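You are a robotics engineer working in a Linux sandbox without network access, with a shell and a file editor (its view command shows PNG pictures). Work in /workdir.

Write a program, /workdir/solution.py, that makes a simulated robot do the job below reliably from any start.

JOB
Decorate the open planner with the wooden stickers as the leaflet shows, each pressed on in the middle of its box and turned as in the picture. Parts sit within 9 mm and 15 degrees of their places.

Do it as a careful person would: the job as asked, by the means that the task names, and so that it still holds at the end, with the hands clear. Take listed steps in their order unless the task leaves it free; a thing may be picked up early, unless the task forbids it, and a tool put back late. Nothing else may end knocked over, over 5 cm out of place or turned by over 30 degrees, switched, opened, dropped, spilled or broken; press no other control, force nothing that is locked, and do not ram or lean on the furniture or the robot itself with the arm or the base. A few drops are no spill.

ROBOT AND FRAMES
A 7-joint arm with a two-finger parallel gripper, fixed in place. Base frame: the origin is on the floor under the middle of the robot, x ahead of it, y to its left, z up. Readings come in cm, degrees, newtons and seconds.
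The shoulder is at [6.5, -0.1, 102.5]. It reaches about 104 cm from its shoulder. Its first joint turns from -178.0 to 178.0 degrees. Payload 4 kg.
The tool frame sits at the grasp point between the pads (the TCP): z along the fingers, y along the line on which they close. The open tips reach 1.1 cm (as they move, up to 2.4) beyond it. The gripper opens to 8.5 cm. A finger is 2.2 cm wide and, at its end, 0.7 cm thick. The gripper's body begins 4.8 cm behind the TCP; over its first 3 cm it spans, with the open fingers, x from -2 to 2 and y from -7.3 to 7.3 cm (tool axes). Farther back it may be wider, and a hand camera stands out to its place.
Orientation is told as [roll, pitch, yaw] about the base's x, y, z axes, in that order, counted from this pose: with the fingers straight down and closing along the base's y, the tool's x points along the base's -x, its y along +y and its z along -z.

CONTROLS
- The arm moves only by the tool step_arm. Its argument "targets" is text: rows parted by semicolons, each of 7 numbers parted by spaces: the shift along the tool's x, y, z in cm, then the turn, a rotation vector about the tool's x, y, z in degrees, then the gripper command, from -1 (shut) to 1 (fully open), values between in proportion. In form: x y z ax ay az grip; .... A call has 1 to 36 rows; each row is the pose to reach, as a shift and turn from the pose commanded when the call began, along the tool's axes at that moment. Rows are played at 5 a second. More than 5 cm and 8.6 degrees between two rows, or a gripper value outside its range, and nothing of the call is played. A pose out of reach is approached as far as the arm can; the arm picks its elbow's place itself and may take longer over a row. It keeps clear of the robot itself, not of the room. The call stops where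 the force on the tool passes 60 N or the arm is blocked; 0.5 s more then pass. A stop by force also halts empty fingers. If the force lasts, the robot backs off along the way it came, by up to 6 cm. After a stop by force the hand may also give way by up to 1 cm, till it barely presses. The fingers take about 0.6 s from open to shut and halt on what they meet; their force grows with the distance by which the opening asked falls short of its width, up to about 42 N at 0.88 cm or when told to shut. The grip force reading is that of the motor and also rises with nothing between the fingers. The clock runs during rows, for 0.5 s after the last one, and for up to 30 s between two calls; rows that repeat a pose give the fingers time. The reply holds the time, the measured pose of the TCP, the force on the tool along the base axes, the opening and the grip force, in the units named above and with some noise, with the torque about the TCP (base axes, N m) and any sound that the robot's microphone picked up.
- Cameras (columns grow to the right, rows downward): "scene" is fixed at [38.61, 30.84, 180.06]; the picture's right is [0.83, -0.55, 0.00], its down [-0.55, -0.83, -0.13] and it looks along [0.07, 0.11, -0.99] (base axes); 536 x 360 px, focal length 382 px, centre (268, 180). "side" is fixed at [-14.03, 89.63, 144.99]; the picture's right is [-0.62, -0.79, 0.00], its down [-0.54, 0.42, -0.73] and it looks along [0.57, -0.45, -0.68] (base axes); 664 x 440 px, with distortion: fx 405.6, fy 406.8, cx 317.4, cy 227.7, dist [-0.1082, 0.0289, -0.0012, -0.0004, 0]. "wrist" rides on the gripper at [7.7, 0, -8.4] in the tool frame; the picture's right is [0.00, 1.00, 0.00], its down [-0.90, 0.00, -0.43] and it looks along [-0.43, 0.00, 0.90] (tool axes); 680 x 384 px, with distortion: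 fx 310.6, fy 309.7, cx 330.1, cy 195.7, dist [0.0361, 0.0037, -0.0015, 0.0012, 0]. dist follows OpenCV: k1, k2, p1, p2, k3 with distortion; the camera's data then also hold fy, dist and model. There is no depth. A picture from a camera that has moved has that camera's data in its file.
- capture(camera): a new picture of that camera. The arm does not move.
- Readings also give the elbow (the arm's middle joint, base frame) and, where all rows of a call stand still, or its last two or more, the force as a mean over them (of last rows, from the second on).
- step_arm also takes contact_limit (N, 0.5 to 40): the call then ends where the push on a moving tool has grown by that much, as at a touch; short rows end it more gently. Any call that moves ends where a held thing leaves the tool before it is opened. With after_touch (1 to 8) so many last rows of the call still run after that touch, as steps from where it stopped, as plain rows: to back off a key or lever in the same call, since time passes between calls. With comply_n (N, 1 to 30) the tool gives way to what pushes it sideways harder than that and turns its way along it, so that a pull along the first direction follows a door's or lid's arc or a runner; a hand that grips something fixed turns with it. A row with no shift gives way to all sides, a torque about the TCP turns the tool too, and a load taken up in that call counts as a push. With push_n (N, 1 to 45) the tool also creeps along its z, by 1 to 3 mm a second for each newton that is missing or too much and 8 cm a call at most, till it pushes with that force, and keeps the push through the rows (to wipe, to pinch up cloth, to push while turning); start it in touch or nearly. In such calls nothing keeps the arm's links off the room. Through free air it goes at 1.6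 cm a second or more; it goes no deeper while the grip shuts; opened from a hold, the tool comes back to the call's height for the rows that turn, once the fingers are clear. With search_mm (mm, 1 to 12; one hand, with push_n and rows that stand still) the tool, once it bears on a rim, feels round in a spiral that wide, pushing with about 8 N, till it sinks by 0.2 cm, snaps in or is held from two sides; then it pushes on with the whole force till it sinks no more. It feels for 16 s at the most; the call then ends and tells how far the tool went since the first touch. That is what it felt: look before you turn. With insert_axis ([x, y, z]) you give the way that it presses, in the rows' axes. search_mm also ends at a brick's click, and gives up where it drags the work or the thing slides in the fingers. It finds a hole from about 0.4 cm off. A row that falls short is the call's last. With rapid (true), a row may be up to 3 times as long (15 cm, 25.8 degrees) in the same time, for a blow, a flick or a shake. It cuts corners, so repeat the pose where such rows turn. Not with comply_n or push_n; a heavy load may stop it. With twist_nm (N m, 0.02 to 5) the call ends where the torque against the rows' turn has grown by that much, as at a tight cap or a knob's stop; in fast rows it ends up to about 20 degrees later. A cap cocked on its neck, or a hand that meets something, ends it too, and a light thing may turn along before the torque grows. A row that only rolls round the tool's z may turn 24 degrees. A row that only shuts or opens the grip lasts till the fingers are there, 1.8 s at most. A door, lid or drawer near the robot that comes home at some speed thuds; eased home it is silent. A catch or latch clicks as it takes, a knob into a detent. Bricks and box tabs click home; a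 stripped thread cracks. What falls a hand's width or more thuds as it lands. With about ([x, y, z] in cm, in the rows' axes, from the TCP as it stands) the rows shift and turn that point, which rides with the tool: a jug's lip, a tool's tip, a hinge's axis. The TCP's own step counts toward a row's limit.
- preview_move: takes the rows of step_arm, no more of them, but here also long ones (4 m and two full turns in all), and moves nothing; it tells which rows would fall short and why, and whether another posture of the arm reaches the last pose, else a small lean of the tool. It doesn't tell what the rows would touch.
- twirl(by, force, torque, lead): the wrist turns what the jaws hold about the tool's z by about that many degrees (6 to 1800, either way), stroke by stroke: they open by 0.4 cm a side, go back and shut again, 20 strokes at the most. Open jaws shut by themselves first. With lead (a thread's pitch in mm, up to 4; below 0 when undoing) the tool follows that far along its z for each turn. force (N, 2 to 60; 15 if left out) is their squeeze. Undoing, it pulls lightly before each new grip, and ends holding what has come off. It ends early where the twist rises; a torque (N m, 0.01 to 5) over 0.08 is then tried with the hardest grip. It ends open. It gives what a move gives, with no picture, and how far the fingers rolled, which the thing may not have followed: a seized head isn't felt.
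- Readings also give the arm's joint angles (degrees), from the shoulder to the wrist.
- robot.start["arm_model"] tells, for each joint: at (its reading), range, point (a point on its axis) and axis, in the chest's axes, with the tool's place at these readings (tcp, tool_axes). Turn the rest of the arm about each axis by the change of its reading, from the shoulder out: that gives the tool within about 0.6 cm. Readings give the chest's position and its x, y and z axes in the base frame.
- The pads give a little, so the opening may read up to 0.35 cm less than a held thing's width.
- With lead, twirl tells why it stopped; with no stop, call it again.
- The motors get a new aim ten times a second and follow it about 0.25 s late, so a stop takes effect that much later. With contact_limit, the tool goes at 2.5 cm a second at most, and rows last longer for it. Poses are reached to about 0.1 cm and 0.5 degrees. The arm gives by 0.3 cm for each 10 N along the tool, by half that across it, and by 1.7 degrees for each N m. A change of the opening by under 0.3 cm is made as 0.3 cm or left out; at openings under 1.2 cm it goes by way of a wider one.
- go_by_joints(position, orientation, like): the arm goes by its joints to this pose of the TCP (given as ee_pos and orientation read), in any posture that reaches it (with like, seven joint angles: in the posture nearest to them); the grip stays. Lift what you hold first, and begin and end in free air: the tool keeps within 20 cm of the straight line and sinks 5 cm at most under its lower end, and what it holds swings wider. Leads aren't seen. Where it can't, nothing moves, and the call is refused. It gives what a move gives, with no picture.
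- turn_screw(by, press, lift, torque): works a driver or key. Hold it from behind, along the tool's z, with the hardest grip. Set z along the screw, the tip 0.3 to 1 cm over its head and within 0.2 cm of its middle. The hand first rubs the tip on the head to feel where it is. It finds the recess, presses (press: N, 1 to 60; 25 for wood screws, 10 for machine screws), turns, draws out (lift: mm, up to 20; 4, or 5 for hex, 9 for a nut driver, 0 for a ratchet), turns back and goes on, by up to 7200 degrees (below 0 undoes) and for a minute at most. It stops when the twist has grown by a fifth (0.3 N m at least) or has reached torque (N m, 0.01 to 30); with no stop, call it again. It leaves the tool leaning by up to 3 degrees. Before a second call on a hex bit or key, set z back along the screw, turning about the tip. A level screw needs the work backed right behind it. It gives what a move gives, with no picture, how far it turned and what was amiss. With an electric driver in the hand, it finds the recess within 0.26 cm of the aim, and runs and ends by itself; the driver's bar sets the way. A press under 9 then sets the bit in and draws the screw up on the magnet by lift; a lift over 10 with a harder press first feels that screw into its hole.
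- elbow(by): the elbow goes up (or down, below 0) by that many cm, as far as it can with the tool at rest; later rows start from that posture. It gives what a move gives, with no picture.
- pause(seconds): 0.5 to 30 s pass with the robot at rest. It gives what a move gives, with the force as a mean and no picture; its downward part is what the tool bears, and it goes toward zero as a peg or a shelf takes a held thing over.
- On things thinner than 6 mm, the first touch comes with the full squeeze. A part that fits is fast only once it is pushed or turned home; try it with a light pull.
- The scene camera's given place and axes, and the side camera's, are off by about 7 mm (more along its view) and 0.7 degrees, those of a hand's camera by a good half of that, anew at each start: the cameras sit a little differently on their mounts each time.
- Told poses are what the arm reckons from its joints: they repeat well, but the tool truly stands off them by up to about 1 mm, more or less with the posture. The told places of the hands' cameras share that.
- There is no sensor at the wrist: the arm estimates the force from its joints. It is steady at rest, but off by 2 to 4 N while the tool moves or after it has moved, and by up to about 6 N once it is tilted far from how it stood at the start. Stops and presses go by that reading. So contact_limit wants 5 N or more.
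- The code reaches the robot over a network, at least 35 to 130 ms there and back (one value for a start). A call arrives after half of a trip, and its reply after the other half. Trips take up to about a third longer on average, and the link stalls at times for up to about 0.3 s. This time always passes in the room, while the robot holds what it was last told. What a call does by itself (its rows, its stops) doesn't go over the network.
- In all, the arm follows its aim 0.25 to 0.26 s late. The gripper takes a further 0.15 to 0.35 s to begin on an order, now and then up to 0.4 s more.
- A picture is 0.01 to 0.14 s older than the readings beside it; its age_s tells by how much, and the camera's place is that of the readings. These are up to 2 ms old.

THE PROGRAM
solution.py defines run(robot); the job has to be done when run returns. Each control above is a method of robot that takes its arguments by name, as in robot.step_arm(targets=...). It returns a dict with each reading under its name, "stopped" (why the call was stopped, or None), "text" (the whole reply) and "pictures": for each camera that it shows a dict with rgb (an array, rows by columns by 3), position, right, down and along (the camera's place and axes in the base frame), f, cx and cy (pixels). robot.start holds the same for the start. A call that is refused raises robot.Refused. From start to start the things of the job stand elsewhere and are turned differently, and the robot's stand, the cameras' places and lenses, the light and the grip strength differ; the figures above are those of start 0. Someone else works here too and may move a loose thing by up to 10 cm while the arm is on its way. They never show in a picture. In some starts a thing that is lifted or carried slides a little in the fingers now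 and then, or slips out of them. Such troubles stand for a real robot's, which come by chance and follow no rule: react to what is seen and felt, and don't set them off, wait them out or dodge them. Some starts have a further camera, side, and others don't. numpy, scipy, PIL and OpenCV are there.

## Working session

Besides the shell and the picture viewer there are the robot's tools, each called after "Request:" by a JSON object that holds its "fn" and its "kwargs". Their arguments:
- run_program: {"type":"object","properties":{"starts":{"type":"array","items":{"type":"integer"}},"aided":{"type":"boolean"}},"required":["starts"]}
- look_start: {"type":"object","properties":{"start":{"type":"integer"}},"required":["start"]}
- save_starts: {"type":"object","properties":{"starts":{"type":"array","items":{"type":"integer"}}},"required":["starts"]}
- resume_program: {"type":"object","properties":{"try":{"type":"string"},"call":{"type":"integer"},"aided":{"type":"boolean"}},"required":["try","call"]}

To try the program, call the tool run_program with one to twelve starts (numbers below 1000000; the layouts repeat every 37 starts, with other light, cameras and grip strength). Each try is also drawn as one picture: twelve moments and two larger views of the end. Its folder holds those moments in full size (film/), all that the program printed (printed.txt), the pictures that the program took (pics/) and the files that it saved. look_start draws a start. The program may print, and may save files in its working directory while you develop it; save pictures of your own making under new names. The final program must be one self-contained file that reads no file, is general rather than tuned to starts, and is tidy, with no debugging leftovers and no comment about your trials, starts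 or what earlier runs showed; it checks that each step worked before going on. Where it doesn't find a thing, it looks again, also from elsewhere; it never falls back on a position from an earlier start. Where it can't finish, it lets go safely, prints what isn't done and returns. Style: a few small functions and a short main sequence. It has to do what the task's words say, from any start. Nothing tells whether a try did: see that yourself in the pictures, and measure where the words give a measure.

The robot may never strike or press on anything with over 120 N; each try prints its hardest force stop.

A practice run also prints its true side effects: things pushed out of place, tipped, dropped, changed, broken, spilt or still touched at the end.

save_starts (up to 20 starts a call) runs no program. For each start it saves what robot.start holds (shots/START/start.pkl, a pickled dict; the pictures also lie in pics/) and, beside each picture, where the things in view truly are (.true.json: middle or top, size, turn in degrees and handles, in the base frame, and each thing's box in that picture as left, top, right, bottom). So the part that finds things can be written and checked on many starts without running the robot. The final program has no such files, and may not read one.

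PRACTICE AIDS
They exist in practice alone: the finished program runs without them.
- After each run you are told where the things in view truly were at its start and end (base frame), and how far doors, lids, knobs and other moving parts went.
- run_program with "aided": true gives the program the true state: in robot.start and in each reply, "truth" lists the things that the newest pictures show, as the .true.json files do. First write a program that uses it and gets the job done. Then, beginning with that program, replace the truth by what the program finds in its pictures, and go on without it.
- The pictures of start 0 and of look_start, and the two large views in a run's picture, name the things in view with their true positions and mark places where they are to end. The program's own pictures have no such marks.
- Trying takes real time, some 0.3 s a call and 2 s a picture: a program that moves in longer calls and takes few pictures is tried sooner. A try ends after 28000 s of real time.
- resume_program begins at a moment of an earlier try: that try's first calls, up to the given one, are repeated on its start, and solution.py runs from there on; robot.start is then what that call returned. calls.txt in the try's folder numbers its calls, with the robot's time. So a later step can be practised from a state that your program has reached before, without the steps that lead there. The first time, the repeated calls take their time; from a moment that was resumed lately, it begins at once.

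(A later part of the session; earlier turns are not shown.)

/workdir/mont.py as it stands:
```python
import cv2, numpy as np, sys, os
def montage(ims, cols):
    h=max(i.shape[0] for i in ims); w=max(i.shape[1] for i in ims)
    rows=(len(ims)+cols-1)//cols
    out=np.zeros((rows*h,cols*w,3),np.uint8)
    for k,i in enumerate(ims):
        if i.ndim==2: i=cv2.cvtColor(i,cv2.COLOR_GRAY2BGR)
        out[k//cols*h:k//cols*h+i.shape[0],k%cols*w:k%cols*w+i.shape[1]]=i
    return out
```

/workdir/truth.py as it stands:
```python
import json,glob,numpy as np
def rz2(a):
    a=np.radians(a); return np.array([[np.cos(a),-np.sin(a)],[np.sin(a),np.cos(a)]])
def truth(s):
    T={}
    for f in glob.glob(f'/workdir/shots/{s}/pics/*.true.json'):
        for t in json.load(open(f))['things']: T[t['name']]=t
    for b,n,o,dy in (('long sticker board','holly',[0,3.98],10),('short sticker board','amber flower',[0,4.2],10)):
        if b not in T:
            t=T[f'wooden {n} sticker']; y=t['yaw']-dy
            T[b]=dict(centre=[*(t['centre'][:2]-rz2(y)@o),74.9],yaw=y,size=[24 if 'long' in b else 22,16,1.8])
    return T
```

View /workdir/v/a.png

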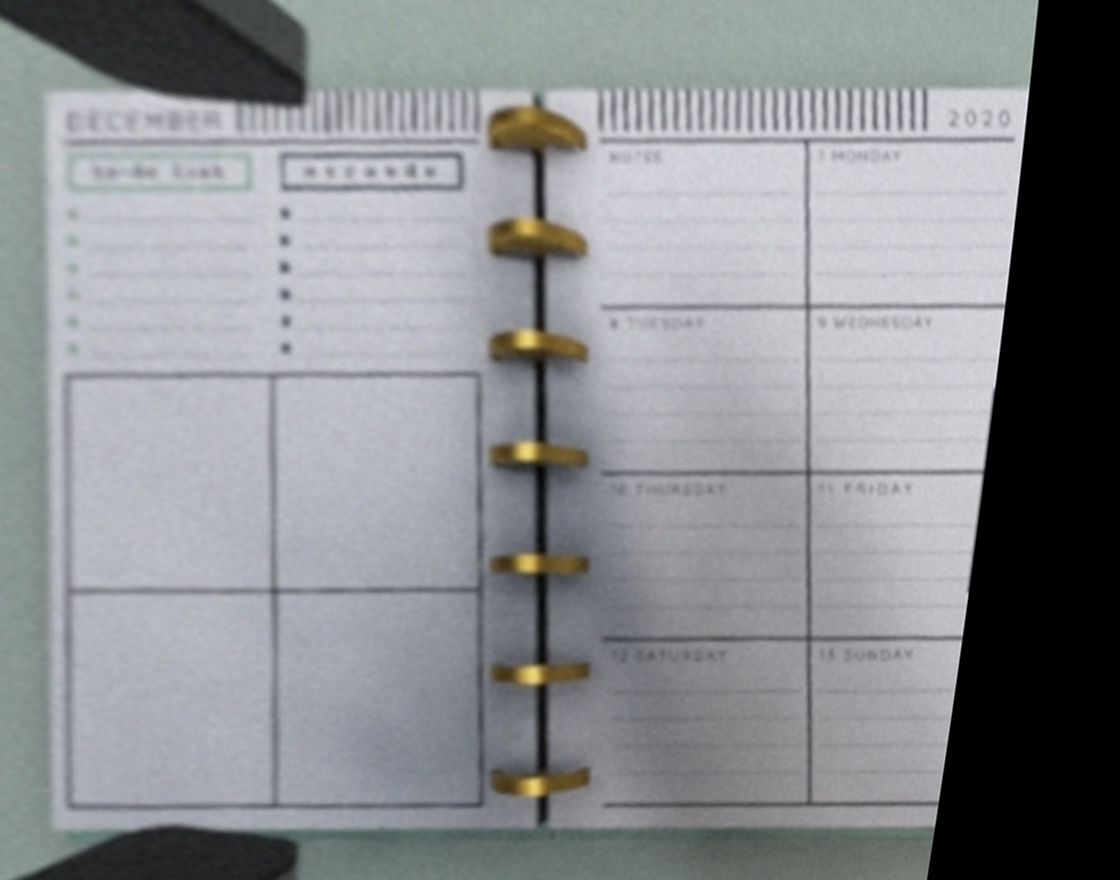

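```bash
cd /workdir && cat > core0.py <<'EOF'
import numpy as np, cv2
from scipy.ndimage import map_coordinates
from scipy.optimize import least_squares
from scipy.spatial.transform import Rotation

def rz(a): return Rotation.from_euler('z',a,degrees=True).as_matrix()
class View:
    mount=np.zeros(6)
    def __init__(self,pic):
        self.pic=pic
        self.rgb=pic['rgb'].astype(np.float32)+1
        grey=cv2.GaussianBlur(self.rgb.mean(2),(0,0),0.6)
        self.paper=cv2.morphologyEx(grey,cv2.MORPH_CLOSE,np.ones((7,7)))
        self.ink=np.minimum(1-grey/self.paper,0.3)
    def pixels(self,points,mount=None):
        p=self.pic; mount=self.mount if mount is None else mount
        axes=Rotation.from_rotvec(mount[3:],degrees=True).as_matrix()@[p['right'],p['down'],p['along']]
        q=(points-p['position'])@axes.T+mount[:3]
        x,y=(q[...,k]/np.maximum(q[...,2],1e-3) for k in (0,1))
        k1,k2,p1,p2,k3=p.get('dist',[0]*5)
        r=x*x+y*y; g=1+r*(k1+r*(k2+r*k3))
        return np.stack([p['f']*(x*g+2*p1*x*y+p2*(r+2*x*x))+p['cx'],p.get('fy',p['f'])*(y*g+p1*(r+2*y*y)+2*p2*x*y)+p['cy']],-1)
EOF
cat > bundle.py <<'EOF'
import pickle,sys
from core0 import *
def model(m):
    xl,xr,yl,yr=m[0:3],m[3:6],m[6:9],m[9:14]
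    segs=[((x,yl[0]),(x,yl[2])) for x in xl]+[((xl[0],y),(xl[2],y)) for y in yl]+[((xr[0],y),(xr[2],y)) for y in yr]+[((xr[1],yr[0]),(xr[1],yr[4])),((xl[0],yr[0]),(xl[2],yr[0]))]
    P=[];N=[]
    for a,b in segs:
        a,b=np.array(a),np.array(b); d=(b-a)/np.linalg.norm(b-a)
        for t in np.linspace(0.04,0.96,20): P.append([*(a+(b-a)*t),0]); N.append([-d[1],d[0],0])
    return np.array(P),np.array(N)
m0=np.array([-11.25,-6.36,-1.47,1.47,6.39,11.3,2.07,-3.1,-8.2,7.54,3.57,-.38,-4.32,-8.24])
def fit(views,px,x,radii):
    for R in radii:
        obs=[]
        for k,v in enumerate(views):
            a=px(x,k,0); b=px(x,k,0.05); n=b-a; n/=np.linalg.norm(n,axis=1)[:,None]
            t=np.arange(-R,R+.01,.25); s=a[:,None]+n[:,None]*t[:,None]
            val=map_coordinates(v.ink,[s[...,1],s[...,0]],order=3)
            j=val.argmax(1); pk=val.max(1); ok=(pk>0.08)&(j>0)&(j<len(t)-1)&(map_coordinates(v.paper,[a[:,1],a[:,0]],order=1)>70)
            obs.append((ok,s[np.arange(len(a)),j],n))
        f=lambda x:np.concatenate([((px(x,k,0)-s)*n).sum(1)[ok] for k,(ok,s,n) in enumerate(obs)]+[prior(x)])
        x=least_squares(f,x,loss='cauchy',f_scale=R/4).x
        print(R,[o[0].sum() for o in obs],np.median(abs(f(x))).round(2))
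    return x
for name,idx in (('004_start30',range(3,9)),('007_start1',range(5,9))):
    L=pickle.load(open(f'runs/{name}/log.pkl','rb')); views=[View(L[i]['pic']) for i in idx]
    for v in views: v.ink=1-cv2.GaussianBlur(v.rgb.mean(2),(0,0),0.6)/v.paper
    T=L[idx[0]]['truth']; T=T['open planner'] if isinstance(T,dict) else [t for t in T if t['name']=='open planner'][0]
    def px(x,k,e):
        P,N=model(x[10:]); return views[k].pixels((P+N*e)@rz(x[3]).T+x[:3],x[4:10])
    x=np.r_[T['centre'],T['yaw'],np.zeros(6),m0]
    prior=lambda x:(x[10:]-m0)*1000
    x=fit(views,px,x,[16,16,10,6,4,3])
    print(x[:10].round(2))
    prior=lambda x:np.array([x[11]+x[14],x[19]+x[23]+0.7,x[13]+x[12],x[15]+x[10]])*100
    x=fit(views,px,x,[4,3,3])
    print(T,x[:10].round(2),x[10:].round(2))
EOF
python3 bundle.py
```

```text
16 [np.int64(250), np.int64(242), np.int64(260), np.int64(234), np.int64(231), np.int64(240)] 0.31
16 [np.int64(245), np.int64(243), np.int64(256), np.int64(232), np.int64(235), np.int64(236)] 0.26
10 [np.int64(251), np.int64(242), np.int64(259), np.int64(232), np.int64(246), np.int64(235)] 0.29
6 [np.int64(250), np.int64(237), np.int64(259), np.int64(231), np.int64(245), np.int64(235)] 0.26
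4 [np.int64(248), np.int64(240), np.int64(257), np.int64(231), np.int64(244), np.int64(237)] 0.22
3 [np.int64(241), np.int64(239), np.int64(255), np.int64(231), np.int64(235), np.int64(237)] 0.23
[ 4.0390e+01  4.3610e+01  7.4250e+01 -1.2939e+02 -8.0000e-02  1.3000e-01
 -1.0200e+00 -1.6000e-01  7.0000e-02  1.9800e+01]
4 [np.int64(247), np.int64(239), np.int64(256), np.int64(231), np.int64(242), np.int64(237)] 0.16
3 [np.int64(251), np.int64(239), np.int64(260), np.int64(232), np.int64(237), np.int64(237)] 0.22
3 [np.int64(251), np.int64(239), np.int64(260), np.int64(232), np.int64(237), np.int64(237)] 0.24
{'name': 'open planner', 'centre': [40.3, 43.7, 75.2], 'size': [25.1, 19.0, 2.4], 'yaw': -149.0, 'tilt': 0, 'foot_top_z': [74.0, 76.4]} [ 4.0380e+01  4.3600e+01  7.5870e+01 -1.2884e+02 -9.0000e-02  1.2000e-01
  8.8000e-01 -1.9000e-01  1.1000e-01  2.0480e+01] [-11.4   -6.44  -1.49   1.49   6.44  11.4    2.04  -3.15  -8.34   7.64
   3.64  -0.36  -4.35  -8.34]
16 [np.int64(259), np.int64(244), np.int64(228), np.int64(237)] 0.58
16 [np.int64(258), np.int64(241), np.int64(230), np.int64(251)] 0.37
10 [np.int64(256), np.int64(250), np.int64(230), np.int64(252)] 0.26
6 [np.int64(253), np.int64(249), np.int64(240), np.int64(249)] 0.23
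4 [np.int64(256), np.int64(243), np.int64(237), np.int64(244)] 0.23
3 [np.int64(250), np.int64(252), np.int64(237), np.int64(253)] 0.24
[ 4.089e+01  4.108e+01  7.543e+01  2.670e+01  5.600e-01  1.200e-01
 -8.100e-01 -3.100e-01  6.000e-02 -7.100e-01]
4 [np.int64(255), np.int64(243), np.int64(237), np.int64(244)] 0.09
3 [np.int64(249), np.int64(252), np.int64(236), np.int64(253)] 0.03
3 [np.int64(249), np.int64(251), np.int64(236), np.int64(253)] 0.01
{'name': 'open planner', 'centre': [41.0, 41.1, 75.2], 'size': [25.1, 19.0, 2.4], 'yaw': 27.0, 'tilt': 0, 'foot_top_z': [74.0, 76.4]} [ 4.093e+01  4.112e+01  7.531e+01  2.667e+01  5.800e-01  2.900e-01
 -5.000e-01 -1.000e-01  4.000e-02 -5.900e-01] [-11.46  -6.47  -1.49   1.49   6.47  11.46   2.06  -3.16  -8.38   7.68
   3.66  -0.35  -4.37  -8.38]
```

```bash
cd /workdir && cat > see.py <<'EOF'
import cv2
import numpy as np
from scipy.ndimage import map_coordinates
from scipy.optimize import least_squares
from scipy.spatial.transform import Rotation

PAGE_Z = 75.2
LEAFLET_SCALE, LEAFLET_TILT = 1.47, 65
COLUMNS, LEFT_ROWS, RIGHT_ROWS = (1.5, 6.45, 11.4), (-8.35, -3.15, 2.05), (-8.35, -4.35, -0.35, 3.65, 7.65)
LINES = np.array([[-x, LEFT_ROWS[0], -x, LEFT_ROWS[-1]] for x in COLUMNS]
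                 + [[-COLUMNS[0], y, -COLUMNS[-1], y] for y in LEFT_ROWS + RIGHT_ROWS[-1:]]
                 + [[COLUMNS[0], y, COLUMNS[-1], y] for y in RIGHT_ROWS]
                 + [[COLUMNS[1], RIGHT_ROWS[0], COLUMNS[1], RIGHT_ROWS[-1]]]).reshape(-1, 2, 2)
CLEAR_ROWS = 250


def wrap(angle, period=360):
    return (angle + period / 2) % period - period / 2


def pose(x, y, z=0.0, yaw=0.0, tilt=0.0, roll=0.0, scale=1.0):
    """A 4 x 4 frame: turned by yaw about the vertical, then tilted about its own x and rolled about its own z."""
    frame = np.eye(4)
    frame[:3, :3] = Rotation.from_euler('ZXZ', [yaw, tilt, roll], degrees=True).as_matrix() * scale
    frame[:3, 3] = x, y, z
    return frame


def yaw_of(frame):
    return np.degrees(np.arctan2(frame[1, 0], frame[0, 0]))


def apply(frame, points):
    points = np.asarray(points, float)
    return points @ frame[:3, :points.shape[-1]].T + frame[:3, 3]


class View:
    """An undistorted picture with its camera. mount is the camera's offset from its told place and axes."""

    def __init__(self, pic, mount=np.zeros(6)):
        self.mount = mount
        self.position, self.axes = np.array(pic['position']), np.array([pic['right'], pic['down'], pic['along']])
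        self.lens = np.array([[pic['f'], 0, pic['cx']], [0, pic.get('fy', pic['f']), pic['cy']], [0, 0, 1]])
        maps = cv2.initUndistortRectifyMap(self.lens, np.array(pic.get('dist', [0.0] * 5)), None, self.lens,
                                           pic['rgb'].shape[1::-1], cv2.CV_32FC1)
        self.rgb = cv2.remap(pic['rgb'], *maps, cv2.INTER_CUBIC).astype(np.float32)
        grey = cv2.GaussianBlur(self.rgb.mean(2), (0, 0), 0.7) + 1
        paper = cv2.morphologyEx(grey, cv2.MORPH_CLOSE, np.ones((7, 7)))
        self.lit = paper > 0.4 * np.percentile(paper, 90)
        self.ink = (1 - grey / paper) * self.lit

    def homography(self, frame, mount=None):
        mount = self.mount if mount is None else mount
        axes = Rotation.from_rotvec(mount[3:], degrees=True).as_matrix() @ self.axes
        return self.lens @ np.column_stack([axes @ frame[:3, :2], axes @ (frame[:3, 3] - self.position) + mount[:3]])

    def pixels(self, frame, points, mount=None):
        h = self.homography(frame, mount)
        q = points @ h[:, :2].T + h[:, 2]
        return q[..., :2] / np.maximum(q[..., 2:], 1e-3)

    def flatten(self, image, frame, size, res):
        """What image shows on the frame's plane, size cm wide and high, at res pixels to the cm."""
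        w, h = (int(round(s * res)) for s in size)
        grid = np.array([[1, 0, -(w - 1) / 2], [0, -1, (h - 1) / 2], [0, 0, res]]) / res
        return cv2.warpPerspective(image, self.homography(frame) @ grid, (w, h), flags=cv2.INTER_LINEAR | cv2.WARP_INVERSE_MAP)


def line_points():
    """Points along the planner's printed lines, and each one's normal."""
    along = LINES[:, 1] - LINES[:, 0]
    points = LINES[:, :1] + along[:, None] * np.linspace(0.04, 0.96, 20)[:, None]
    normals = along[:, ::-1] / np.linalg.norm(along, axis=1, keepdims=True)
    return points.reshape(-1, 2), np.repeat(normals, 20, axis=0)


def fit_lines(views, model, values, prior=None, reaches=(0.9, 0.6, 0.4, 0.25, 0.15)):
    """Adjusts values till the printed lines, placed by model(values) -> (frame, mount), lie on the views' ink.
    Gives the values and, for the worst view, the share of the lines in sight that agree."""
    points, normals = line_points()
    for reach in reaches:
        frame, mount = model(values)
        found, shares = [], []
        for view in views:
            steps = np.linspace(-reach, reach, 31)
            track = view.pixels(frame, points[:, None] + normals[:, None] * steps[:, None], mount)
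            ink = map_coordinates(view.ink, track.T[::-1], order=1).T
            seen = map_coordinates(view.lit, track[:, 15].T[::-1], order=0)
            peak = ink.argmax(1)
            good = seen & (ink.max(1) - ink.min(1) > 0.04) & (peak % 30 > 0)
            across = track[:, -1] - track[:, 0]
            across /= np.sum(across ** 2, axis=1, keepdims=True) / (2 * reach) + 1e-9
            found.append((view, points[good], track[good, peak[good]], across[good]))
            shares.append(good.sum() / max(seen.sum(), 80))
        if min(shares) < 0.2:
            break

        def errors(v):
            frame, mount = model(v)
            misses = [np.sum((view.pixels(frame, p, mount) - at) * n, axis=1) for view, p, at, n in found]
            return np.concatenate(misses + ([prior(v)] if prior else []))
        values = least_squares(errors, values, loss='cauchy', f_scale=reach / 4, max_nfev=15).x
    return values, min(shares)


def line_drawing(res):
    drawing = np.zeros((19 * res * 4, 25 * res * 4), np.float32)
    for a, b in np.round((LINES * [1, -1] + [12.5, 9.5]) * res * 4 - 0.5).astype(int):
        cv2.line(drawing, a, b, 1, 2)
    return cv2.GaussianBlur(cv2.resize(drawing, None, fx=0.25, fy=0.25, interpolation=cv2.INTER_AREA), (0, 0), 0.25 * res)


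def line_guesses(view, frames, size, count=6, res=5):
    """The best places of the printed lines on these trial planes."""
    drawing, guesses = line_drawing(res), []
    ink = cv2.GaussianBlur(np.minimum(view.ink, 0.12), (0, 0), 0.8)
    for frame in frames:
        flat = cv2.GaussianBlur(view.flatten(ink, frame, size, res), (0, 0), 0.2 * res)
        scores = cv2.matchTemplate(flat, drawing - drawing.mean(), cv2.TM_CCORR)
        _, score, _, (u, v) = cv2.minMaxLoc(scores)
        guesses.append((score, frame @ pose((u - (scores.shape[1] - 1) / 2) / res, ((scores.shape[0] - 1) / 2 - v) / res)))
    return [frame for _, frame in sorted(guesses, key=lambda g: -g[0])[:count]]


def fit_planner(view, guess):
    values, share = fit_lines([view], lambda v: (pose(*v[:2], guess[2, 3], v[2]), None), [*guess[:2, 3], yaw_of(guess)])
    return pose(*values[:2], guess[2, 3], values[2]), share


def find_planner(view, near):
    guesses = line_guesses(view, [pose(*near, yaw) for yaw in range(0, 360, 3)], (75, 75))
    return max((fit_planner(view, guess) for guess in guesses), key=lambda fit: fit[1])


def fit_leaflet(view, guess):
    model = lambda v: (pose(*v, LEAFLET_SCALE), None)
    values, share = fit_lines([view], model, [*guess[:3, 3], yaw_of(guess), LEAFLET_TILT, 0])
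    return model(values)[0], share


def find_leaflet(view):
    facing = np.degrees(np.arctan2(-view.axes[2, 0], view.axes[2, 1]))
    frames = [pose(*(view.position + view.axes[2] * distance), facing + turn, LEAFLET_TILT, 0, LEAFLET_SCALE)
              for turn in range(-40, 41, 4) for distance in np.geomspace(25, 100, 40)]
    return max((fit_leaflet(view, guess) for guess in line_guesses(view, frames, (60, 55))), key=lambda fit: fit[1])
EOF
cat > t1.py <<'EOF'
import pickle,time
from see import *
from truth import truth
for s in range(37):
    st=pickle.load(open(f'shots/{s}/start.pkl','rb')); T=truth(s); P=T['open planner']; out=f'{s:2d} '
    for cam in ('scene','side'):
        if cam not in st['pictures']: continue
        v=View(st['pictures'][cam]); hit=v.position+v.axes[2]*(PAGE_Z-v.position[2])/v.axes[2,2]
        t=time.time(); f,sh=find_planner(v,hit)
        out+=f"{cam} {sh:.2f} {np.round(f[:2,3]-P['centre'][:2],1)} {wrap(yaw_of(f)-P['yaw']):.0f} t{time.time()-t:.1f} | "
    print(out)
EOF
python3 t1.py
```

```text
 0 scene 0.23 [0.2 1. ] 1 t0.3 | side 0.16 [-5.4  6.8] -179 t0.3 | 
 1 scene 0.19 [ 15.3 -10.1] 25 t0.3 | side 0.27 [-4.5  1.2] 90 t0.3 | 
 2 scene 0.16 [-2.7 -1.1] -90 t0.3 | side 0.20 [19.8  5.4] -101 t0.3 | 
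 3 scene 0.17 [ 1.7 -6. ] 89 t0.3 | side 0.20 [ 14.6 -24. ] -15 t0.3 | 
 4 scene 0.42 [-0.2 -1.8] 0 t0.3 | side 0.21 [ 0.9 -5.5] 90 t0.3 | 
 5 scene 0.18 [23.   7.5] 94 t0.3 | side 0.20 [-25.5  12.7] 87 t0.3 | 
 6 scene 0.19 [ 4.8 11.2] -135 t0.3 | side 0.25 [ 4.8 -2.4] 90 t0.3 | 
 7 scene 0.13 [-0.2  8.6] -179 t0.2 | side 0.17 [-18.  17.] -149 t0.3 | 
 8 scene 0.15 [-9.9  9.7] 82 t0.3 | side 0.24 [-5.7 -0.8] -90 t0.3 | 
 9 scene 0.17 [ 20.6 -19.9] 64 t0.2 | side 0.21 [3.1 3.3] 90 t0.3 | 
10 scene 0.19 [-17.   14.5] -141 t0.2 | side 0.21 [-0.9 -5.9] -179 t0.3 | 
11 scene 0.71 [-0.4  1.4] -1 t0.3 | side 0.19 [ 19.6 -23.8] 157 t0.3 | 
12 scene 0.19 [20.8 -7.2] -95 t0.3 | side 0.19 [ 4.8 -4.5] -178 t0.3 | 
13 scene 0.21 [-3.3 -5. ] 0 t0.2 | side 0.17 [-0.3 -4.6] 180 t0.3 | 
14 scene 0.16 [-11.7  11.8] 112 t0.3 | side 0.16 [ 15.  -23.2] -69 t0.3 | 
15 scene 0.19 [  0.7 -16. ] -176 t0.3 | side 0.15 [ 12.5 -20.9] 93 t0.3 | 
16 scene 0.25 [-0.9  0.1] -0 t0.3 | side 0.17 [ 3.6 -4.3] 180 t0.3 | 
17 scene 0.27 [-3.8 -4.3] 90 t0.3 | side 0.15 [ 12.7 -23.2] 29 t0.3 | 
18 scene 0.22 [-3.6  4. ] 91 t0.3 | side 0.20 [ 1.5 -4.5] -90 t0.3 | 
19 scene 0.19 [  5.  -17.3] 85 t0.3 | side 0.18 [-4.5 -5.3] -177 t0.3 | 
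20 scene 0.57 [-0.7 -0.1] -0 t0.3 | side 0.18 [ 7.1 -6.9] 4 t0.3 | 
21 scene 0.20 [ 5.8 32.2] -41 t0.3 | side 0.20 [-26.2  15.4] -47 t0.3 | 
22 scene 0.19 [  4.6 -19.5] -47 t0.3 | side 0.19 [-19.1  20.8] 138 t0.2 | 
23 scene 0.49 [0.5 0.2] -0 t0.3 | side 0.17 [-4.1 -4.6] -90 t0.3 | 
24 scene 0.17 [-12.    9.2] 94 t0.2 | side 0.19 [-4.3 -2.8] -179 t0.3 | 
25 scene 0.18 [ 18.2 -15.6] 61 t0.3 | side 0.19 [-22.9  18.9] -120 t0.3 | 
26 scene 0.47 [ 1.2 -0.8] 0 t0.3 | side 0.18 [10.5 32. ] -145 t0.3 | 
27 scene 0.17 [ 27.1 -18.3] -49 t0.3 | side 0.25 [-20.7  18.8] 120 t0.3 | 
28 scene 0.15 [ 5.3 -3.5] 4 t0.3 | side 0.17 [-5.4  3. ] 1 t0.3 | 
29 scene 0.65 [0.6 0.7] 1 t0.3 | side 0.19 [-6.  -1.5] -0 t0.3 | 
30 scene 0.19 [-20.8   4.4] 93 t0.3 | side 0.16 [ 14.7 -23.3] -79 t0.3 | 
31 scene 0.18 [-10.4  15.7] -24 t0.3 | side 0.20 [ 5.  -3.5] 0 t0.3 | 
32 scene 0.18 [26.7  4.9] -118 t0.3 | side 0.16 [-0.5 -6.7] -178 t0.3 | 
33 scene 0.19 [ 15.9 -20.8] -65 t0.2 | side 0.19 [-4.2 -1.3] -0 t0.3 | 
34 scene 0.20 [ -0.9 -20.1] -122 t0.3 | side 0.19 [  9.8 -24.3] 149 t0.3 | 
35 scene 0.19 [ 23.9 -22.8] 1 t0.3 | side 0.15 [ 11.6 -26.7] 176 t0.3 | 
36 scene 0.18 [  8.9 -29.2] 159 t0.3 | side 0.19 [-3.   3.6] 89 t0.3 | 
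```

```bash
cd /workdir && cat > t2.py <<'EOF'
import pickle,time,glob
from see import *
from mont import montage
ims=[]
for f in sorted(glob.glob('runs/*/log.pkl')):
    L=pickle.load(open(f,'rb'))
    for l in L:
        if l['tag'].split()[0] in('survey','leaflet'):
            v=View(l['pic']); t=time.time(); fr,sh=find_leaflet(v)
            print(f,l['tag'],round(sh,2),fr[:3,3].round(1),Rotation.from_matrix(fr[:3,:3]/LEAFLET_SCALE).as_euler('ZXZ',degrees=True).round(1),round(time.time()-t,1))
            if '007_start1/' in f: ims.append(v.flatten(v.rgb,fr,(26,20),26)[...,::-1].clip(0,255).astype(np.uint8))
        if l['tag'].split()[0] in('survey','planner','final'):
            v=View(l['pic']); t=time.time(); fr,sh=find_planner(v,[38,45,75.2])
            print(f,l['tag'],'  planner',round(sh,2),fr[:2,3].round(1),round(yaw_of(fr),1),round(time.time()-t,1))
cv2.imwrite('v/a.png',montage(ims,2))
EOF
python3 t2.py
```

```text
runs/004_start30/log.pkl leaflet 0.26 [73.8 75.1 51.7] [-38.   65.5  -1. ] 1.4
runs/004_start30/log.pkl leaflet 0.2 [77.9 74.9 28.5] [-43.2  61.2  -0. ] 1.4
runs/004_start30/log.pkl planner   planner 1.0 [40.4 43.4] -149.4 0.3
runs/004_start30/log.pkl planner   planner 0.93 [40.3 43.4] -149.3 0.3
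runs/004_start30/log.pkl planner   planner 0.99 [40.1 43.5] -149.3 0.3
runs/004_start30/log.pkl planner   planner 0.96 [40.1 43.5] -149.2 0.3
runs/004_start30/log.pkl planner   planner 0.99 [40.3 43.8] -149.4 0.3
runs/004_start30/log.pkl planner   planner 0.97 [40.3 43.8] -149.4 0.3
runs/006_start18/log.pkl survey 0.14 [43.  62.  47.6] [-25.5  65.7   1.2] 1.4
runs/006_start18/log.pkl survey   planner 0.75 [45.7 51. ] -29.6 0.3
runs/006_start30/log.pkl survey 0.36 [68.8 53.5 80. ] [-43.5  63.5   0.8] 1.4
runs/006_start30/log.pkl survey   planner 0.98 [40.2 43.4] -149.2 0.3
runs/006_start30/log.pkl leaflet far 0.37 [80.4 66.4 44.1] [-43.3  68.    0. ] 1.4
runs/006_start30/log.pkl leaflet top 0.2 [69.4 82.5 33.9] [-41.2  64.6  -2.2] 1.4
runs/006_start30/log.pkl leaflet low 0.18 [71.1 84.8 42.3] [-42.6  66.9  -0.8] 1.4
runs/006_start30/log.pkl planner   planner 1.0 [40.1 43.4] -149.3 0.3
runs/006_start30/log.pkl planner   planner 1.0 [40.5 43.4] -149.3 0.3
runs/006_start30/log.pkl planner   planner 1.0 [40.2 43.8] -149.3 0.3
runs/006_start30/log.pkl planner   planner 1.0 [40.1 43.5] -149.3 0.3
runs/006_start30/log.pkl final   planner 0.4 [44.5 44.6] -58.2 0.3
runs/007_start1/log.pkl survey 0.23 [84.9 56.6 66.2] [-46.2  64.7  -3.6] 1.4
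runs/007_start1/log.pkl survey   planner 0.56 [41.1 40.2] 27.3 0.3
runs/007_start1/log.pkl leaflet far 0.21 [78.6 87.7 26.3] [-51.6  62.9  -1.9] 1.4
runs/007_start1/log.pkl leaflet top 0.41 [74.2 98.9 41.1] [-56.1  59.1   2.1] 1.4
runs/007_start1/log.pkl leaflet low 0.42 [72.  96.8 41. ] [-53.8  60.5  -0.1] 1.3
runs/007_start1/log.pkl planner   planner 0.62 [41.1 40.3] 27.7 0.3
runs/007_start1/log.pkl planner   planner 0.46 [41.5 40.8] 27.4 0.3
runs/007_start1/log.pkl planner   planner 0.5 [40.  41.1] 27.6 0.3
runs/007_start1/log.pkl planner   planner 0.41 [40.8 40.4] 27.5 0.3
runs/007_start1/log.pkl final   planner 0.47 [42.6 41.1] 27.5 0.3
runs/007_start18/log.pkl survey 0.38 [53.5 57.8 67. ] [-22.8  57.7 -13. ] 1.4
runs/007_start18/log.pkl survey   planner 0.62 [45.8 51. ] -29.6 0.3
runs/007_start2/log.pkl survey 0.33 [64.7 57.3 80.7] [-47.9  65.4   0.5] 1.4
runs/007_start2/log.pkl survey   planner 0.2 [46.7 69.1] 132.9 0.3
runs/007_start3/log.pkl survey 0.32 [70.6 62.5 79.8] [-56.8  65.4  -1.1] 1.4
runs/007_start3/log.pkl survey   planner 0.78 [44.6 46.1] 143.9 0.3
runs/007_start30/log.pkl survey 0.29 [68.8 53.7 80.1] [-43.6  64.6   0.5] 1.4
runs/007_start30/log.pkl survey   planner 0.87 [40.1 43.4] -149.3 0.3
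runs/007_start30/log.pkl leaflet far 0.35 [80.3 66.5 43.9] [-43.6  68.8   0.7] 1.4
runs/007_start30/log.pkl leaflet top 0.2 [67.8 80.8 26.9] [-32.7  64.6  -4.4] 1.4
runs/007_start30/log.pkl leaflet low 0.18 [71.2 84.9 43.8] [-46.2  55.9   2.1] 1.3
runs/007_start30/log.pkl planner   planner 1.0 [40.1 43.4] -149.3 0.3
runs/007_start30/log.pkl planner   planner 1.0 [40.5 43.4] -149.3 0.3
runs/007_start30/log.pkl planner   planner 1.0 [40.1 43.8] -149.3 0.3
runs/007_start30/log.pkl planner   planner 1.0 [40.1 43.5] -149.3 0.3
runs/007_start30/log.pkl final   planner 0.69 [39.2 42.3] -148.0 0.3
runs/007_start36/log.pkl survey 0.19 [49.8 68.2 30.1] [-15.6  64.8  -3.9] 1.4
runs/007_start36/log.pkl survey   planner 0.25 [25.9 64. ] 138.8 0.3
```

View /workdir/v/a.png

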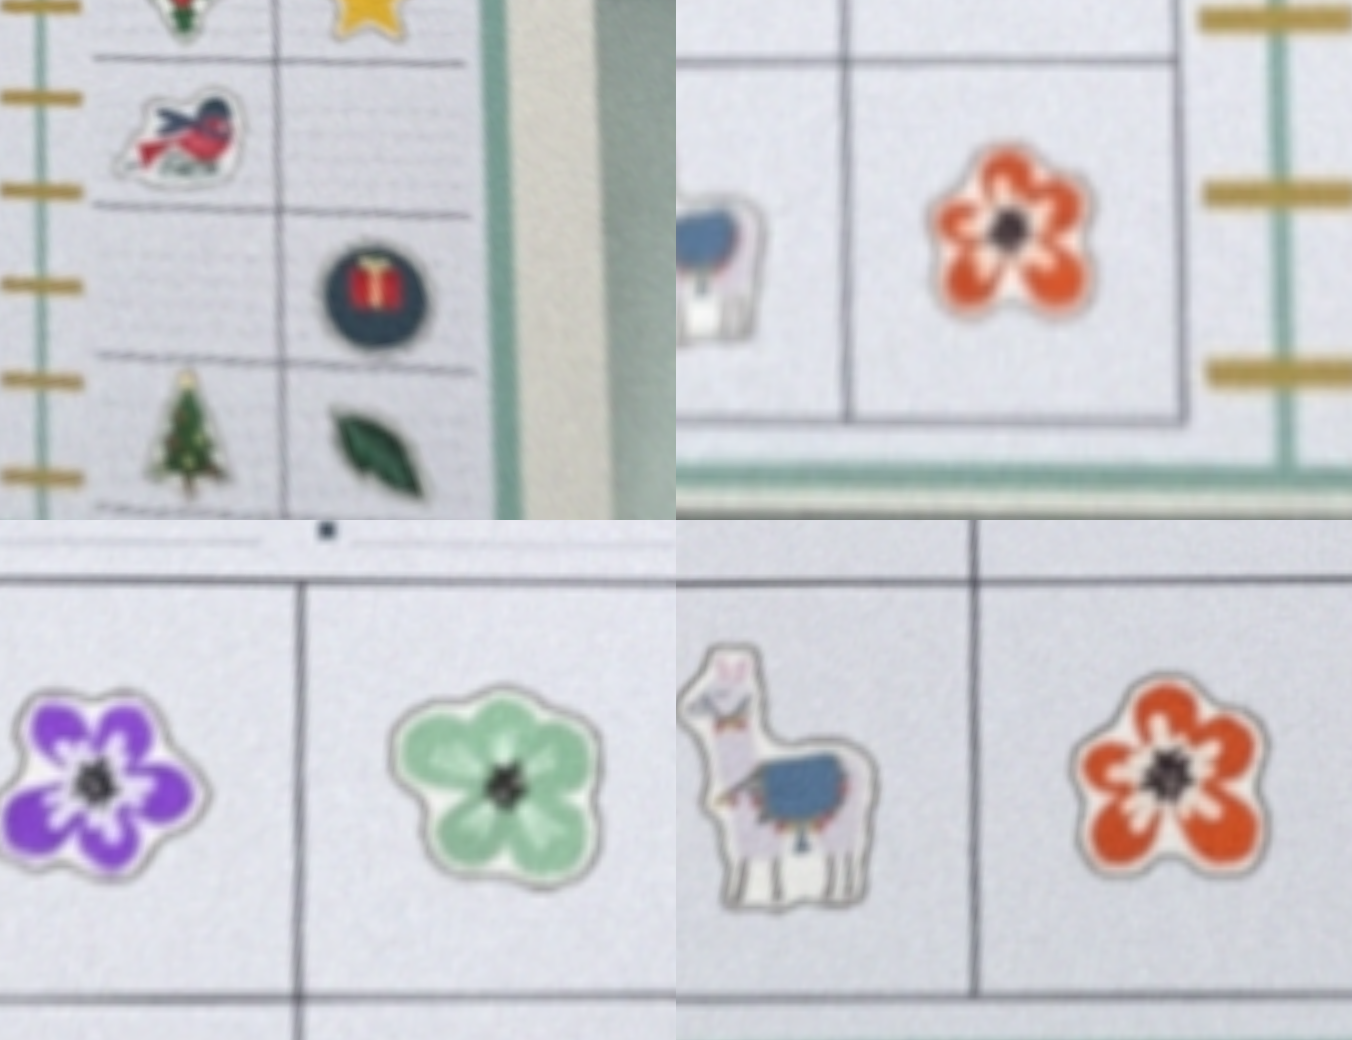

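```bash
cd /workdir && python3 - <<'EOF'
s=open('see.py').read()
s=s.replace("scores = cv2.matchTemplate(flat, drawing - drawing.mean(), cv2.TM_CCORR)","scores = cv2.matchTemplate(flat, drawing, cv2.TM_CCOEFF_NORMED)")
s=s.replace("""    values, share = fit_lines([view], lambda v: (pose(*v[:2], guess[2, 3], v[2]), None), [*guess[:2, 3], yaw_of(guess)])
    return pose(*values[:2], guess[2, 3], values[2]), share""","""    values, share = fit_lines([view], lambda v: (pose(*v), None), [*guess[:3, 3], yaw_of(guess)],
                              lambda v: [0.1 * (v[2] - guess[2, 3])])
    return pose(*values), share""")
s=s.replace("""    facing = np.degrees(np.arctan2(-view.axes[2, 0], view.axes[2, 1]))
    frames = [pose(*(view.position + view.axes[2] * distance), facing + turn, LEAFLET_TILT, 0, LEAFLET_SCALE)
              for turn in range(-40, 41, 4) for distance in np.geomspace(25, 100, 40)]
    return max((fit_leaflet(view, guess) for guess in line_guesses(view, frames, (60, 55))), key=lambda fit: fit[1])""",
"""    camera = pose(*view.position[:2], LEAFLET_Z, np.degrees(np.arctan2(-view.axes[2, 0], view.axes[2, 1])))
    frames = [camera @ pose(0, distance, 0, turn, LEAFLET_TILT, 0, LEAFLET_SCALE)
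              for turn in range(-40, 41, 4) for distance in np.arange(12, 80, 1.2)]
    return max((fit_leaflet(view, guess) for guess in line_guesses(view, frames, (60, 25))), key=lambda fit: fit[1])""")
s=s.replace("PAGE_Z = 75.2","PAGE_Z, LEAFLET_Z = 75.2, 86")
open('see.py','w').write(s)
EOF
python3 t2.py
```

```text
runs/004_start30/log.pkl leaflet 0.34 [69.3 53.  80.8] [-45.   64.7   2.4] 1.9
runs/004_start30/log.pkl leaflet 0.28 [71.9 90.7 84.1] [-59.5  73.2   6. ] 1.9
runs/004_start30/log.pkl planner   planner 0.0 [24.8 71. ] 0.0 0.3
runs/004_start30/log.pkl planner   planner 0.0 [28.4 68. ] 0.0 0.3
runs/004_start30/log.pkl planner   planner 0.0 [ 7.1 45.7] 54.0 0.3
runs/004_start30/log.pkl planner   planner 0.0 [20.2 71.5] 3.0 0.3
runs/004_start30/log.pkl planner   planner 0.0 [60.8 17.6] 0.0 0.3
runs/004_start30/log.pkl planner   planner 0.0 [35.  69.8] 0.0 0.3
runs/006_start18/log.pkl survey 0.0 [82.4 96.8 85.5] [-64.7  65.    0. ] 1.8
runs/006_start18/log.pkl survey   planner 0.0 [20.4 19.2] 6.0 0.3
runs/006_start30/log.pkl survey 0.0 [87.3 91.3 88.9] [-78.5  65.    0. ] 1.7
runs/006_start30/log.pkl survey   planner 0.0 [20.3 19. ] 3.0 0.3
runs/006_start30/log.pkl leaflet far 0.28 [85.9 83.3 84.2] [-65.6  81.6   3.6] 1.9
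runs/006_start30/log.pkl leaflet top 0.44 [66.3 62.  82.7] [-35.4  66.7  -3.4] 2.0
runs/006_start30/log.pkl leaflet low 0.0 [ 98.4 115.8  87.9] [-79.1  65.    0. ] 1.7
runs/006_start30/log.pkl planner   planner 0.0 [16.4 18.8] 0.0 0.3
runs/006_start30/log.pkl planner   planner 0.0 [23.8 71.8] 0.0 0.3
runs/006_start30/log.pkl planner   planner 0.0 [60.4 20.4] 0.0 0.3
runs/006_start30/log.pkl planner   planner 0.0 [22.6 71.4] 0.0 0.3
runs/006_start30/log.pkl final   planner 0.0 [55.4 72.8] 0.0 0.3
runs/007_start1/log.pkl survey 0.28 [91.8 63.1 83.5] [-75.6  54.5  13.1] 1.9
runs/007_start1/log.pkl survey   planner 0.0 [17.6 22.8] 0.0 0.3
runs/007_start1/log.pkl leaflet far 0.36 [89.8 75.2 84. ] [-55.3  80.1   0.8] 1.9
runs/007_start1/log.pkl leaflet top 0.44 [68.1 59.7 83.5] [-46.6  65.8  -2.9] 1.9
runs/007_start1/log.pkl leaflet low 0.0 [102.6 106.3  87.6] [-62.  65.   0.] 1.8
runs/007_start1/log.pkl planner   planner 0.0 [12.1 20. ] 93.0 0.3
runs/007_start1/log.pkl planner   planner 0.0 [43.  71.8] 0.0 0.3
runs/007_start1/log.pkl planner   planner 0.0 [51.3 12.2] 63.0 0.3
runs/007_start1/log.pkl planner   planner 0.0 [50.5 75.5] 12.0 0.3
runs/007_start1/log.pkl final   planner 0.0 [61.8 67.4] 0.0 0.3
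runs/007_start18/log.pkl survey 0.32 [68.5 64.  85.1] [-41.7  57.2   2.2] 1.9
runs/007_start18/log.pkl survey   planner 0.0 [22.3 18.9] 3.0 0.3
runs/007_start2/log.pkl survey 0.33 [64.7 57.3 80.7] [-47.9  65.3   0.5] 1.8
runs/007_start2/log.pkl survey   planner 0.0 [25.9 16.4] 6.0 0.2
runs/007_start3/log.pkl survey 0.31 [73.8 64.7 88.2] [-67.   45.6  10. ] 1.9
runs/007_start3/log.pkl survey   planner 0.0 [23.2 17.8] 3.0 0.2
runs/007_start30/log.pkl survey 0.18 [45.1 85.  85.7] [-33.6  73.4  -6.3] 1.8
runs/007_start30/log.pkl survey   planner 0.0 [22.5 18.4] 6.0 0.3
runs/007_start30/log.pkl leaflet far 0.3 [85.6 83.3 84.6] [-65.8  84.6   2.6] 1.9
runs/007_start30/log.pkl leaflet top 0.47 [66.8 62.6 82.3] [-42.9  67.8  -0. ] 1.8
runs/007_start30/log.pkl leaflet low 0.0 [107.9  91.8  89.5] [-59.  65.  -0.] 1.7
runs/007_start30/log.pkl planner   planner 0.0 [60.2 72.5] 6.0 0.3
runs/007_start30/log.pkl planner   planner 0.0 [15.6 60.8] 0.0 0.3
runs/007_start30/log.pkl planner   planner 0.0 [63.6 23.5] 12.0 0.3
runs/007_start30/log.pkl planner   planner 0.0 [19.8 70.8] 0.0 0.3
runs/007_start30/log.pkl final   planner 0.0 [55.6 74.2] 6.0 0.3
runs/007_start36/log.pkl survey 0.31 [71.3 64.  80.3] [-47.2  65.   -3. ] 1.9
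runs/007_start36/log.pkl survey   planner 0.0 [25.9 15.4] 18.0 0.2
```

View /workdir/v/a.png

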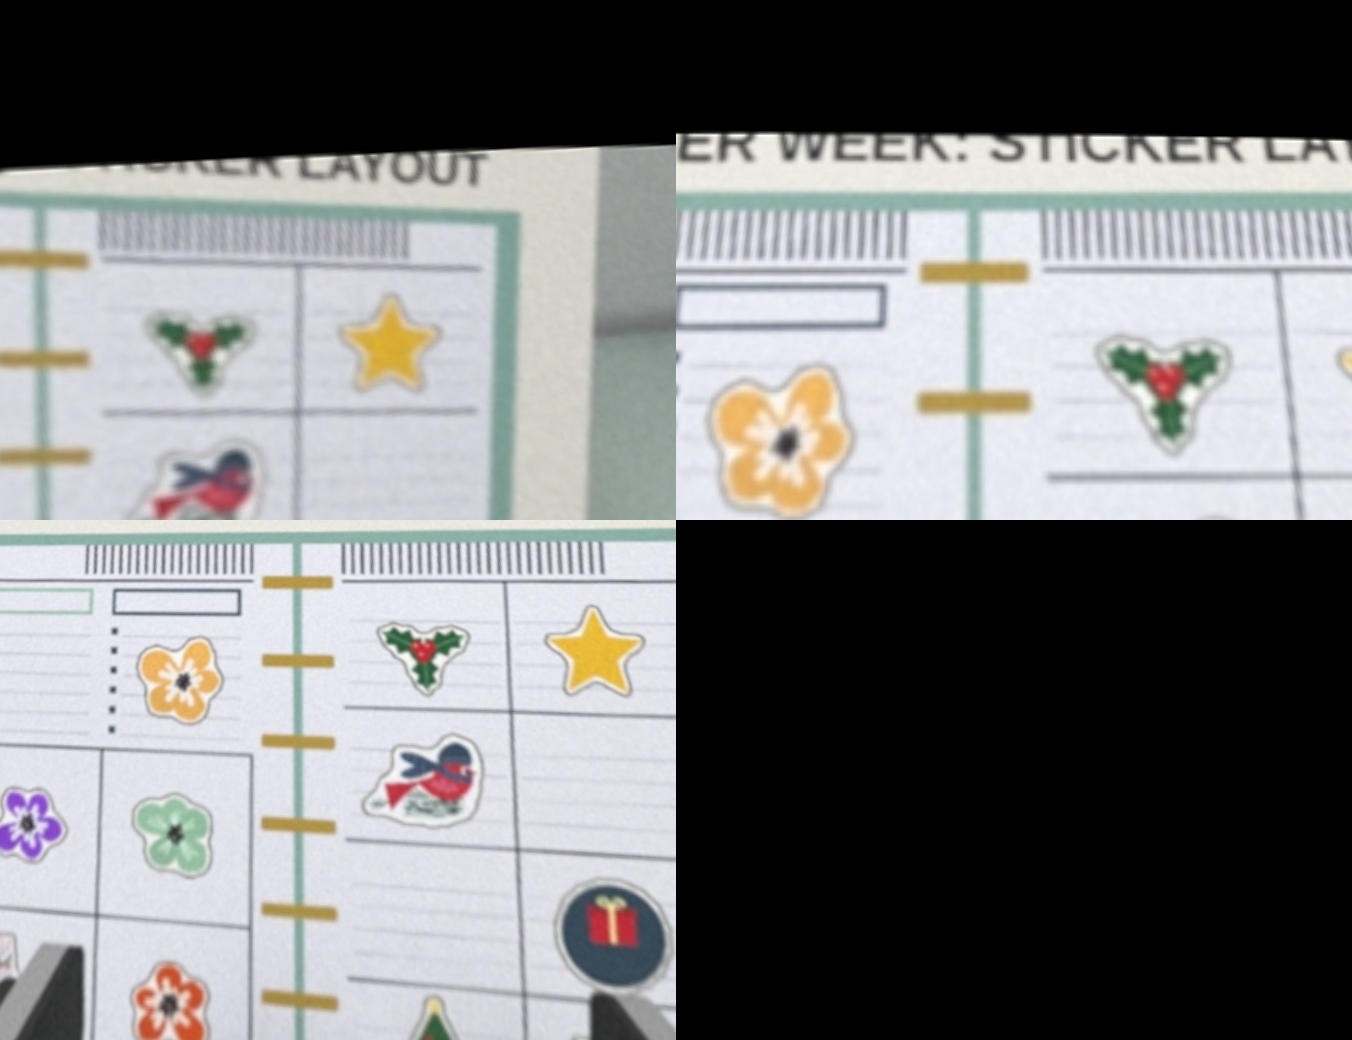

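```bash
cd /workdir && cat > t3.py <<'EOF'
import pickle
from see import *
from mont import montage
L=pickle.load(open('runs/007_start1/log.pkl','rb'))
T=L[2]['truth']['sticker leaflet']; print(T)
f=pose(*T['centre'],T['yaw'])@pose(0,-3.3,0,0,65,0,1.47)
ims=[]
for i in (0,2,3,4):
    v=View(L[i]['pic'])
    ims.append(v.flatten(v.rgb,f,(32,26),14)[...,::-1].clip(0,255).astype(np.uint8))
    ims.append((v.flatten(v.ink,f,(32,26),14)*1200).clip(0,255).astype(np.uint8))
cv2.imwrite('v/a.png',montage(ims,4))
EOF
python3 t3.py
```

```text
{'name': 'sticker leaflet', 'centre': [64.7, 61.0, 87.3], 'size': [42.0, 19.3, 26.5], 'yaw': -54.0, 'tilt': 0, 'foot_top_z': [74.0, 100.5]}
```

View /workdir/v/a.png

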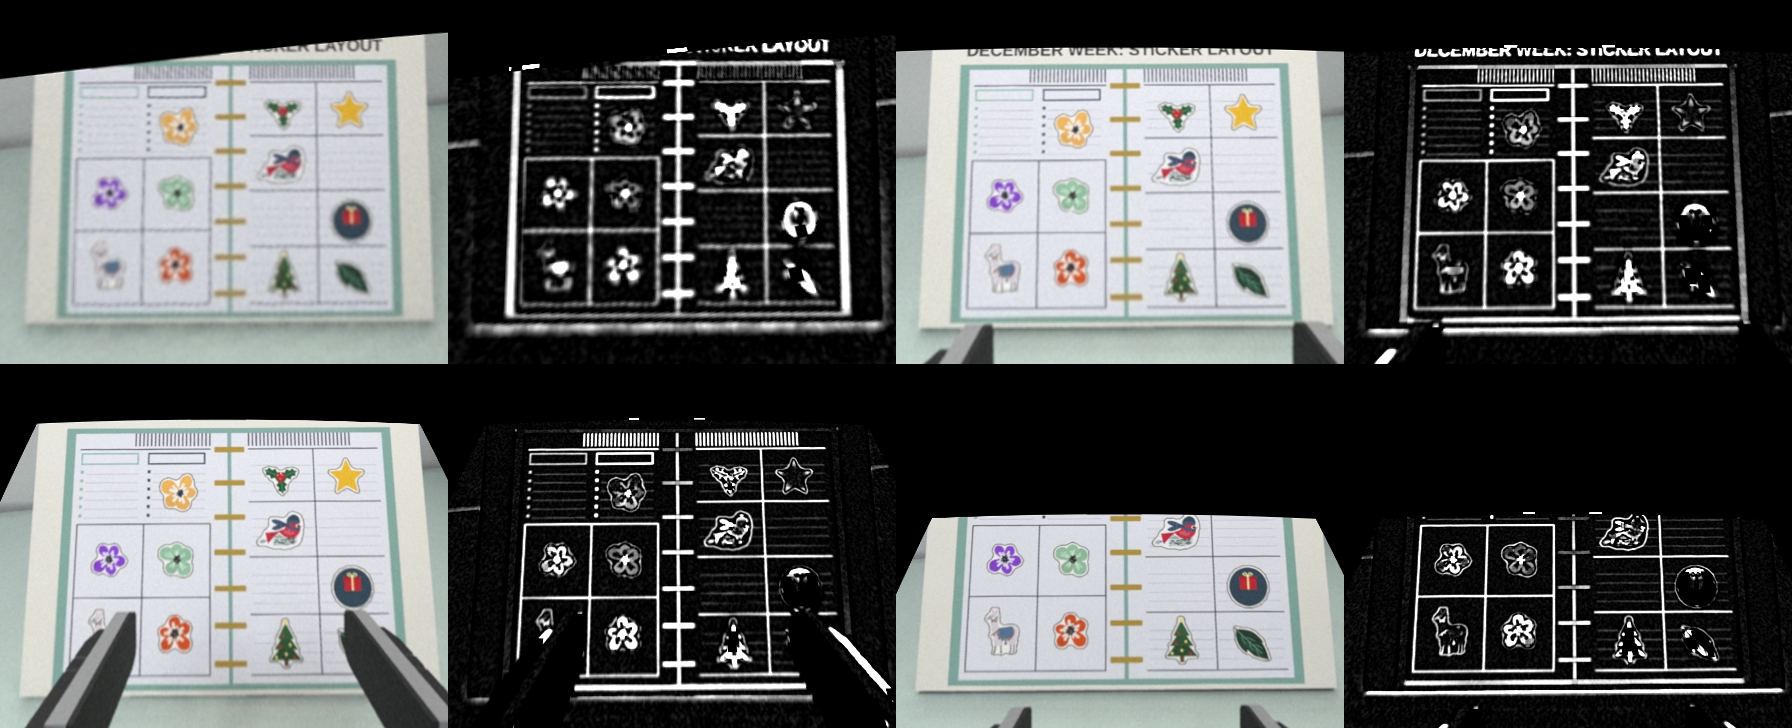

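```bash
cd /workdir && cat > t4.py <<'EOF'
import pickle
from see import *
for run,mount in (('007_start1',[.58,.29,-.5,-.1,.04,-.59]),('007_start30',[-.1,.1,0,-.2,.1,.4])):
  L=pickle.load(open(f'runs/{run}/log.pkl','rb'))
  T=L[2]['truth']['sticker leaflet']; print(T)
  f=pose(*T['centre'],T['yaw'])@pose(0,-3.3,0,0,60,0,1.42)@pose(0.3,-0.6)
  vs=[View(L[i]['pic'],np.array(mount)) for i in (0,2,3,4)]
  for v in vs:
    x,sh=fit_lines([v],lambda v:(pose(*v,1.42),None),[*f[:3,3],T['yaw'],60,0],reaches=(1.5,1.2,.9,.6,.4,.25,.15)); print(np.round(x,2),sh)
  x,sh=fit_lines(vs,lambda v:(pose(*v),None),[*x,1.42]); print('all',np.round(x,2),sh)
EOF
python3 t4.py
```

```text
{'name': 'sticker leaflet', 'centre': [64.7, 61.0, 87.3], 'size': [42.0, 19.3, 26.5], 'yaw': -54.0, 'tilt': 0, 'foot_top_z': [74.0, 100.5]}
[ 61.99  58.75  86.99 -53.86  49.94  -0.28] 0.7230769230769231
[ 61.96  58.87  86.92 -54.09  53.43  -0.1 ] 0.7153846153846154
[ 62.17  59.02  86.71 -54.04  55.62  -0.17] 0.7276422764227642
[ 61.96  58.67  86.96 -52.3   40.96  -1.72] 0.6494845360824743
all [ 62.36  59.22  86.5  -53.96  60.02  -0.3    1.42] 0.9384615384615385
{'name': 'sticker leaflet', 'centre': [62.9, 61.6, 87.3], 'size': [42.0, 19.3, 26.5], 'yaw': -43.0, 'tilt': 0, 'foot_top_z': [74.0, 100.5]}
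[ 60.59  59.24  86.53 -43.14  49.97   0.49] 0.7423076923076923
[ 61.01  59.53  86.14 -42.96  60.05   0.33] 0.9961538461538462
[ 60.96  59.25  86.3  -43.15  55.47   0.51] 0.7336065573770492
[ 60.69  58.91  86.6  -41.85  40.16  -0.76] 0.6358974358974359
all [ 61.    59.55  86.11 -43.06  60.03   0.38   1.42] 0.9384615384615385
```

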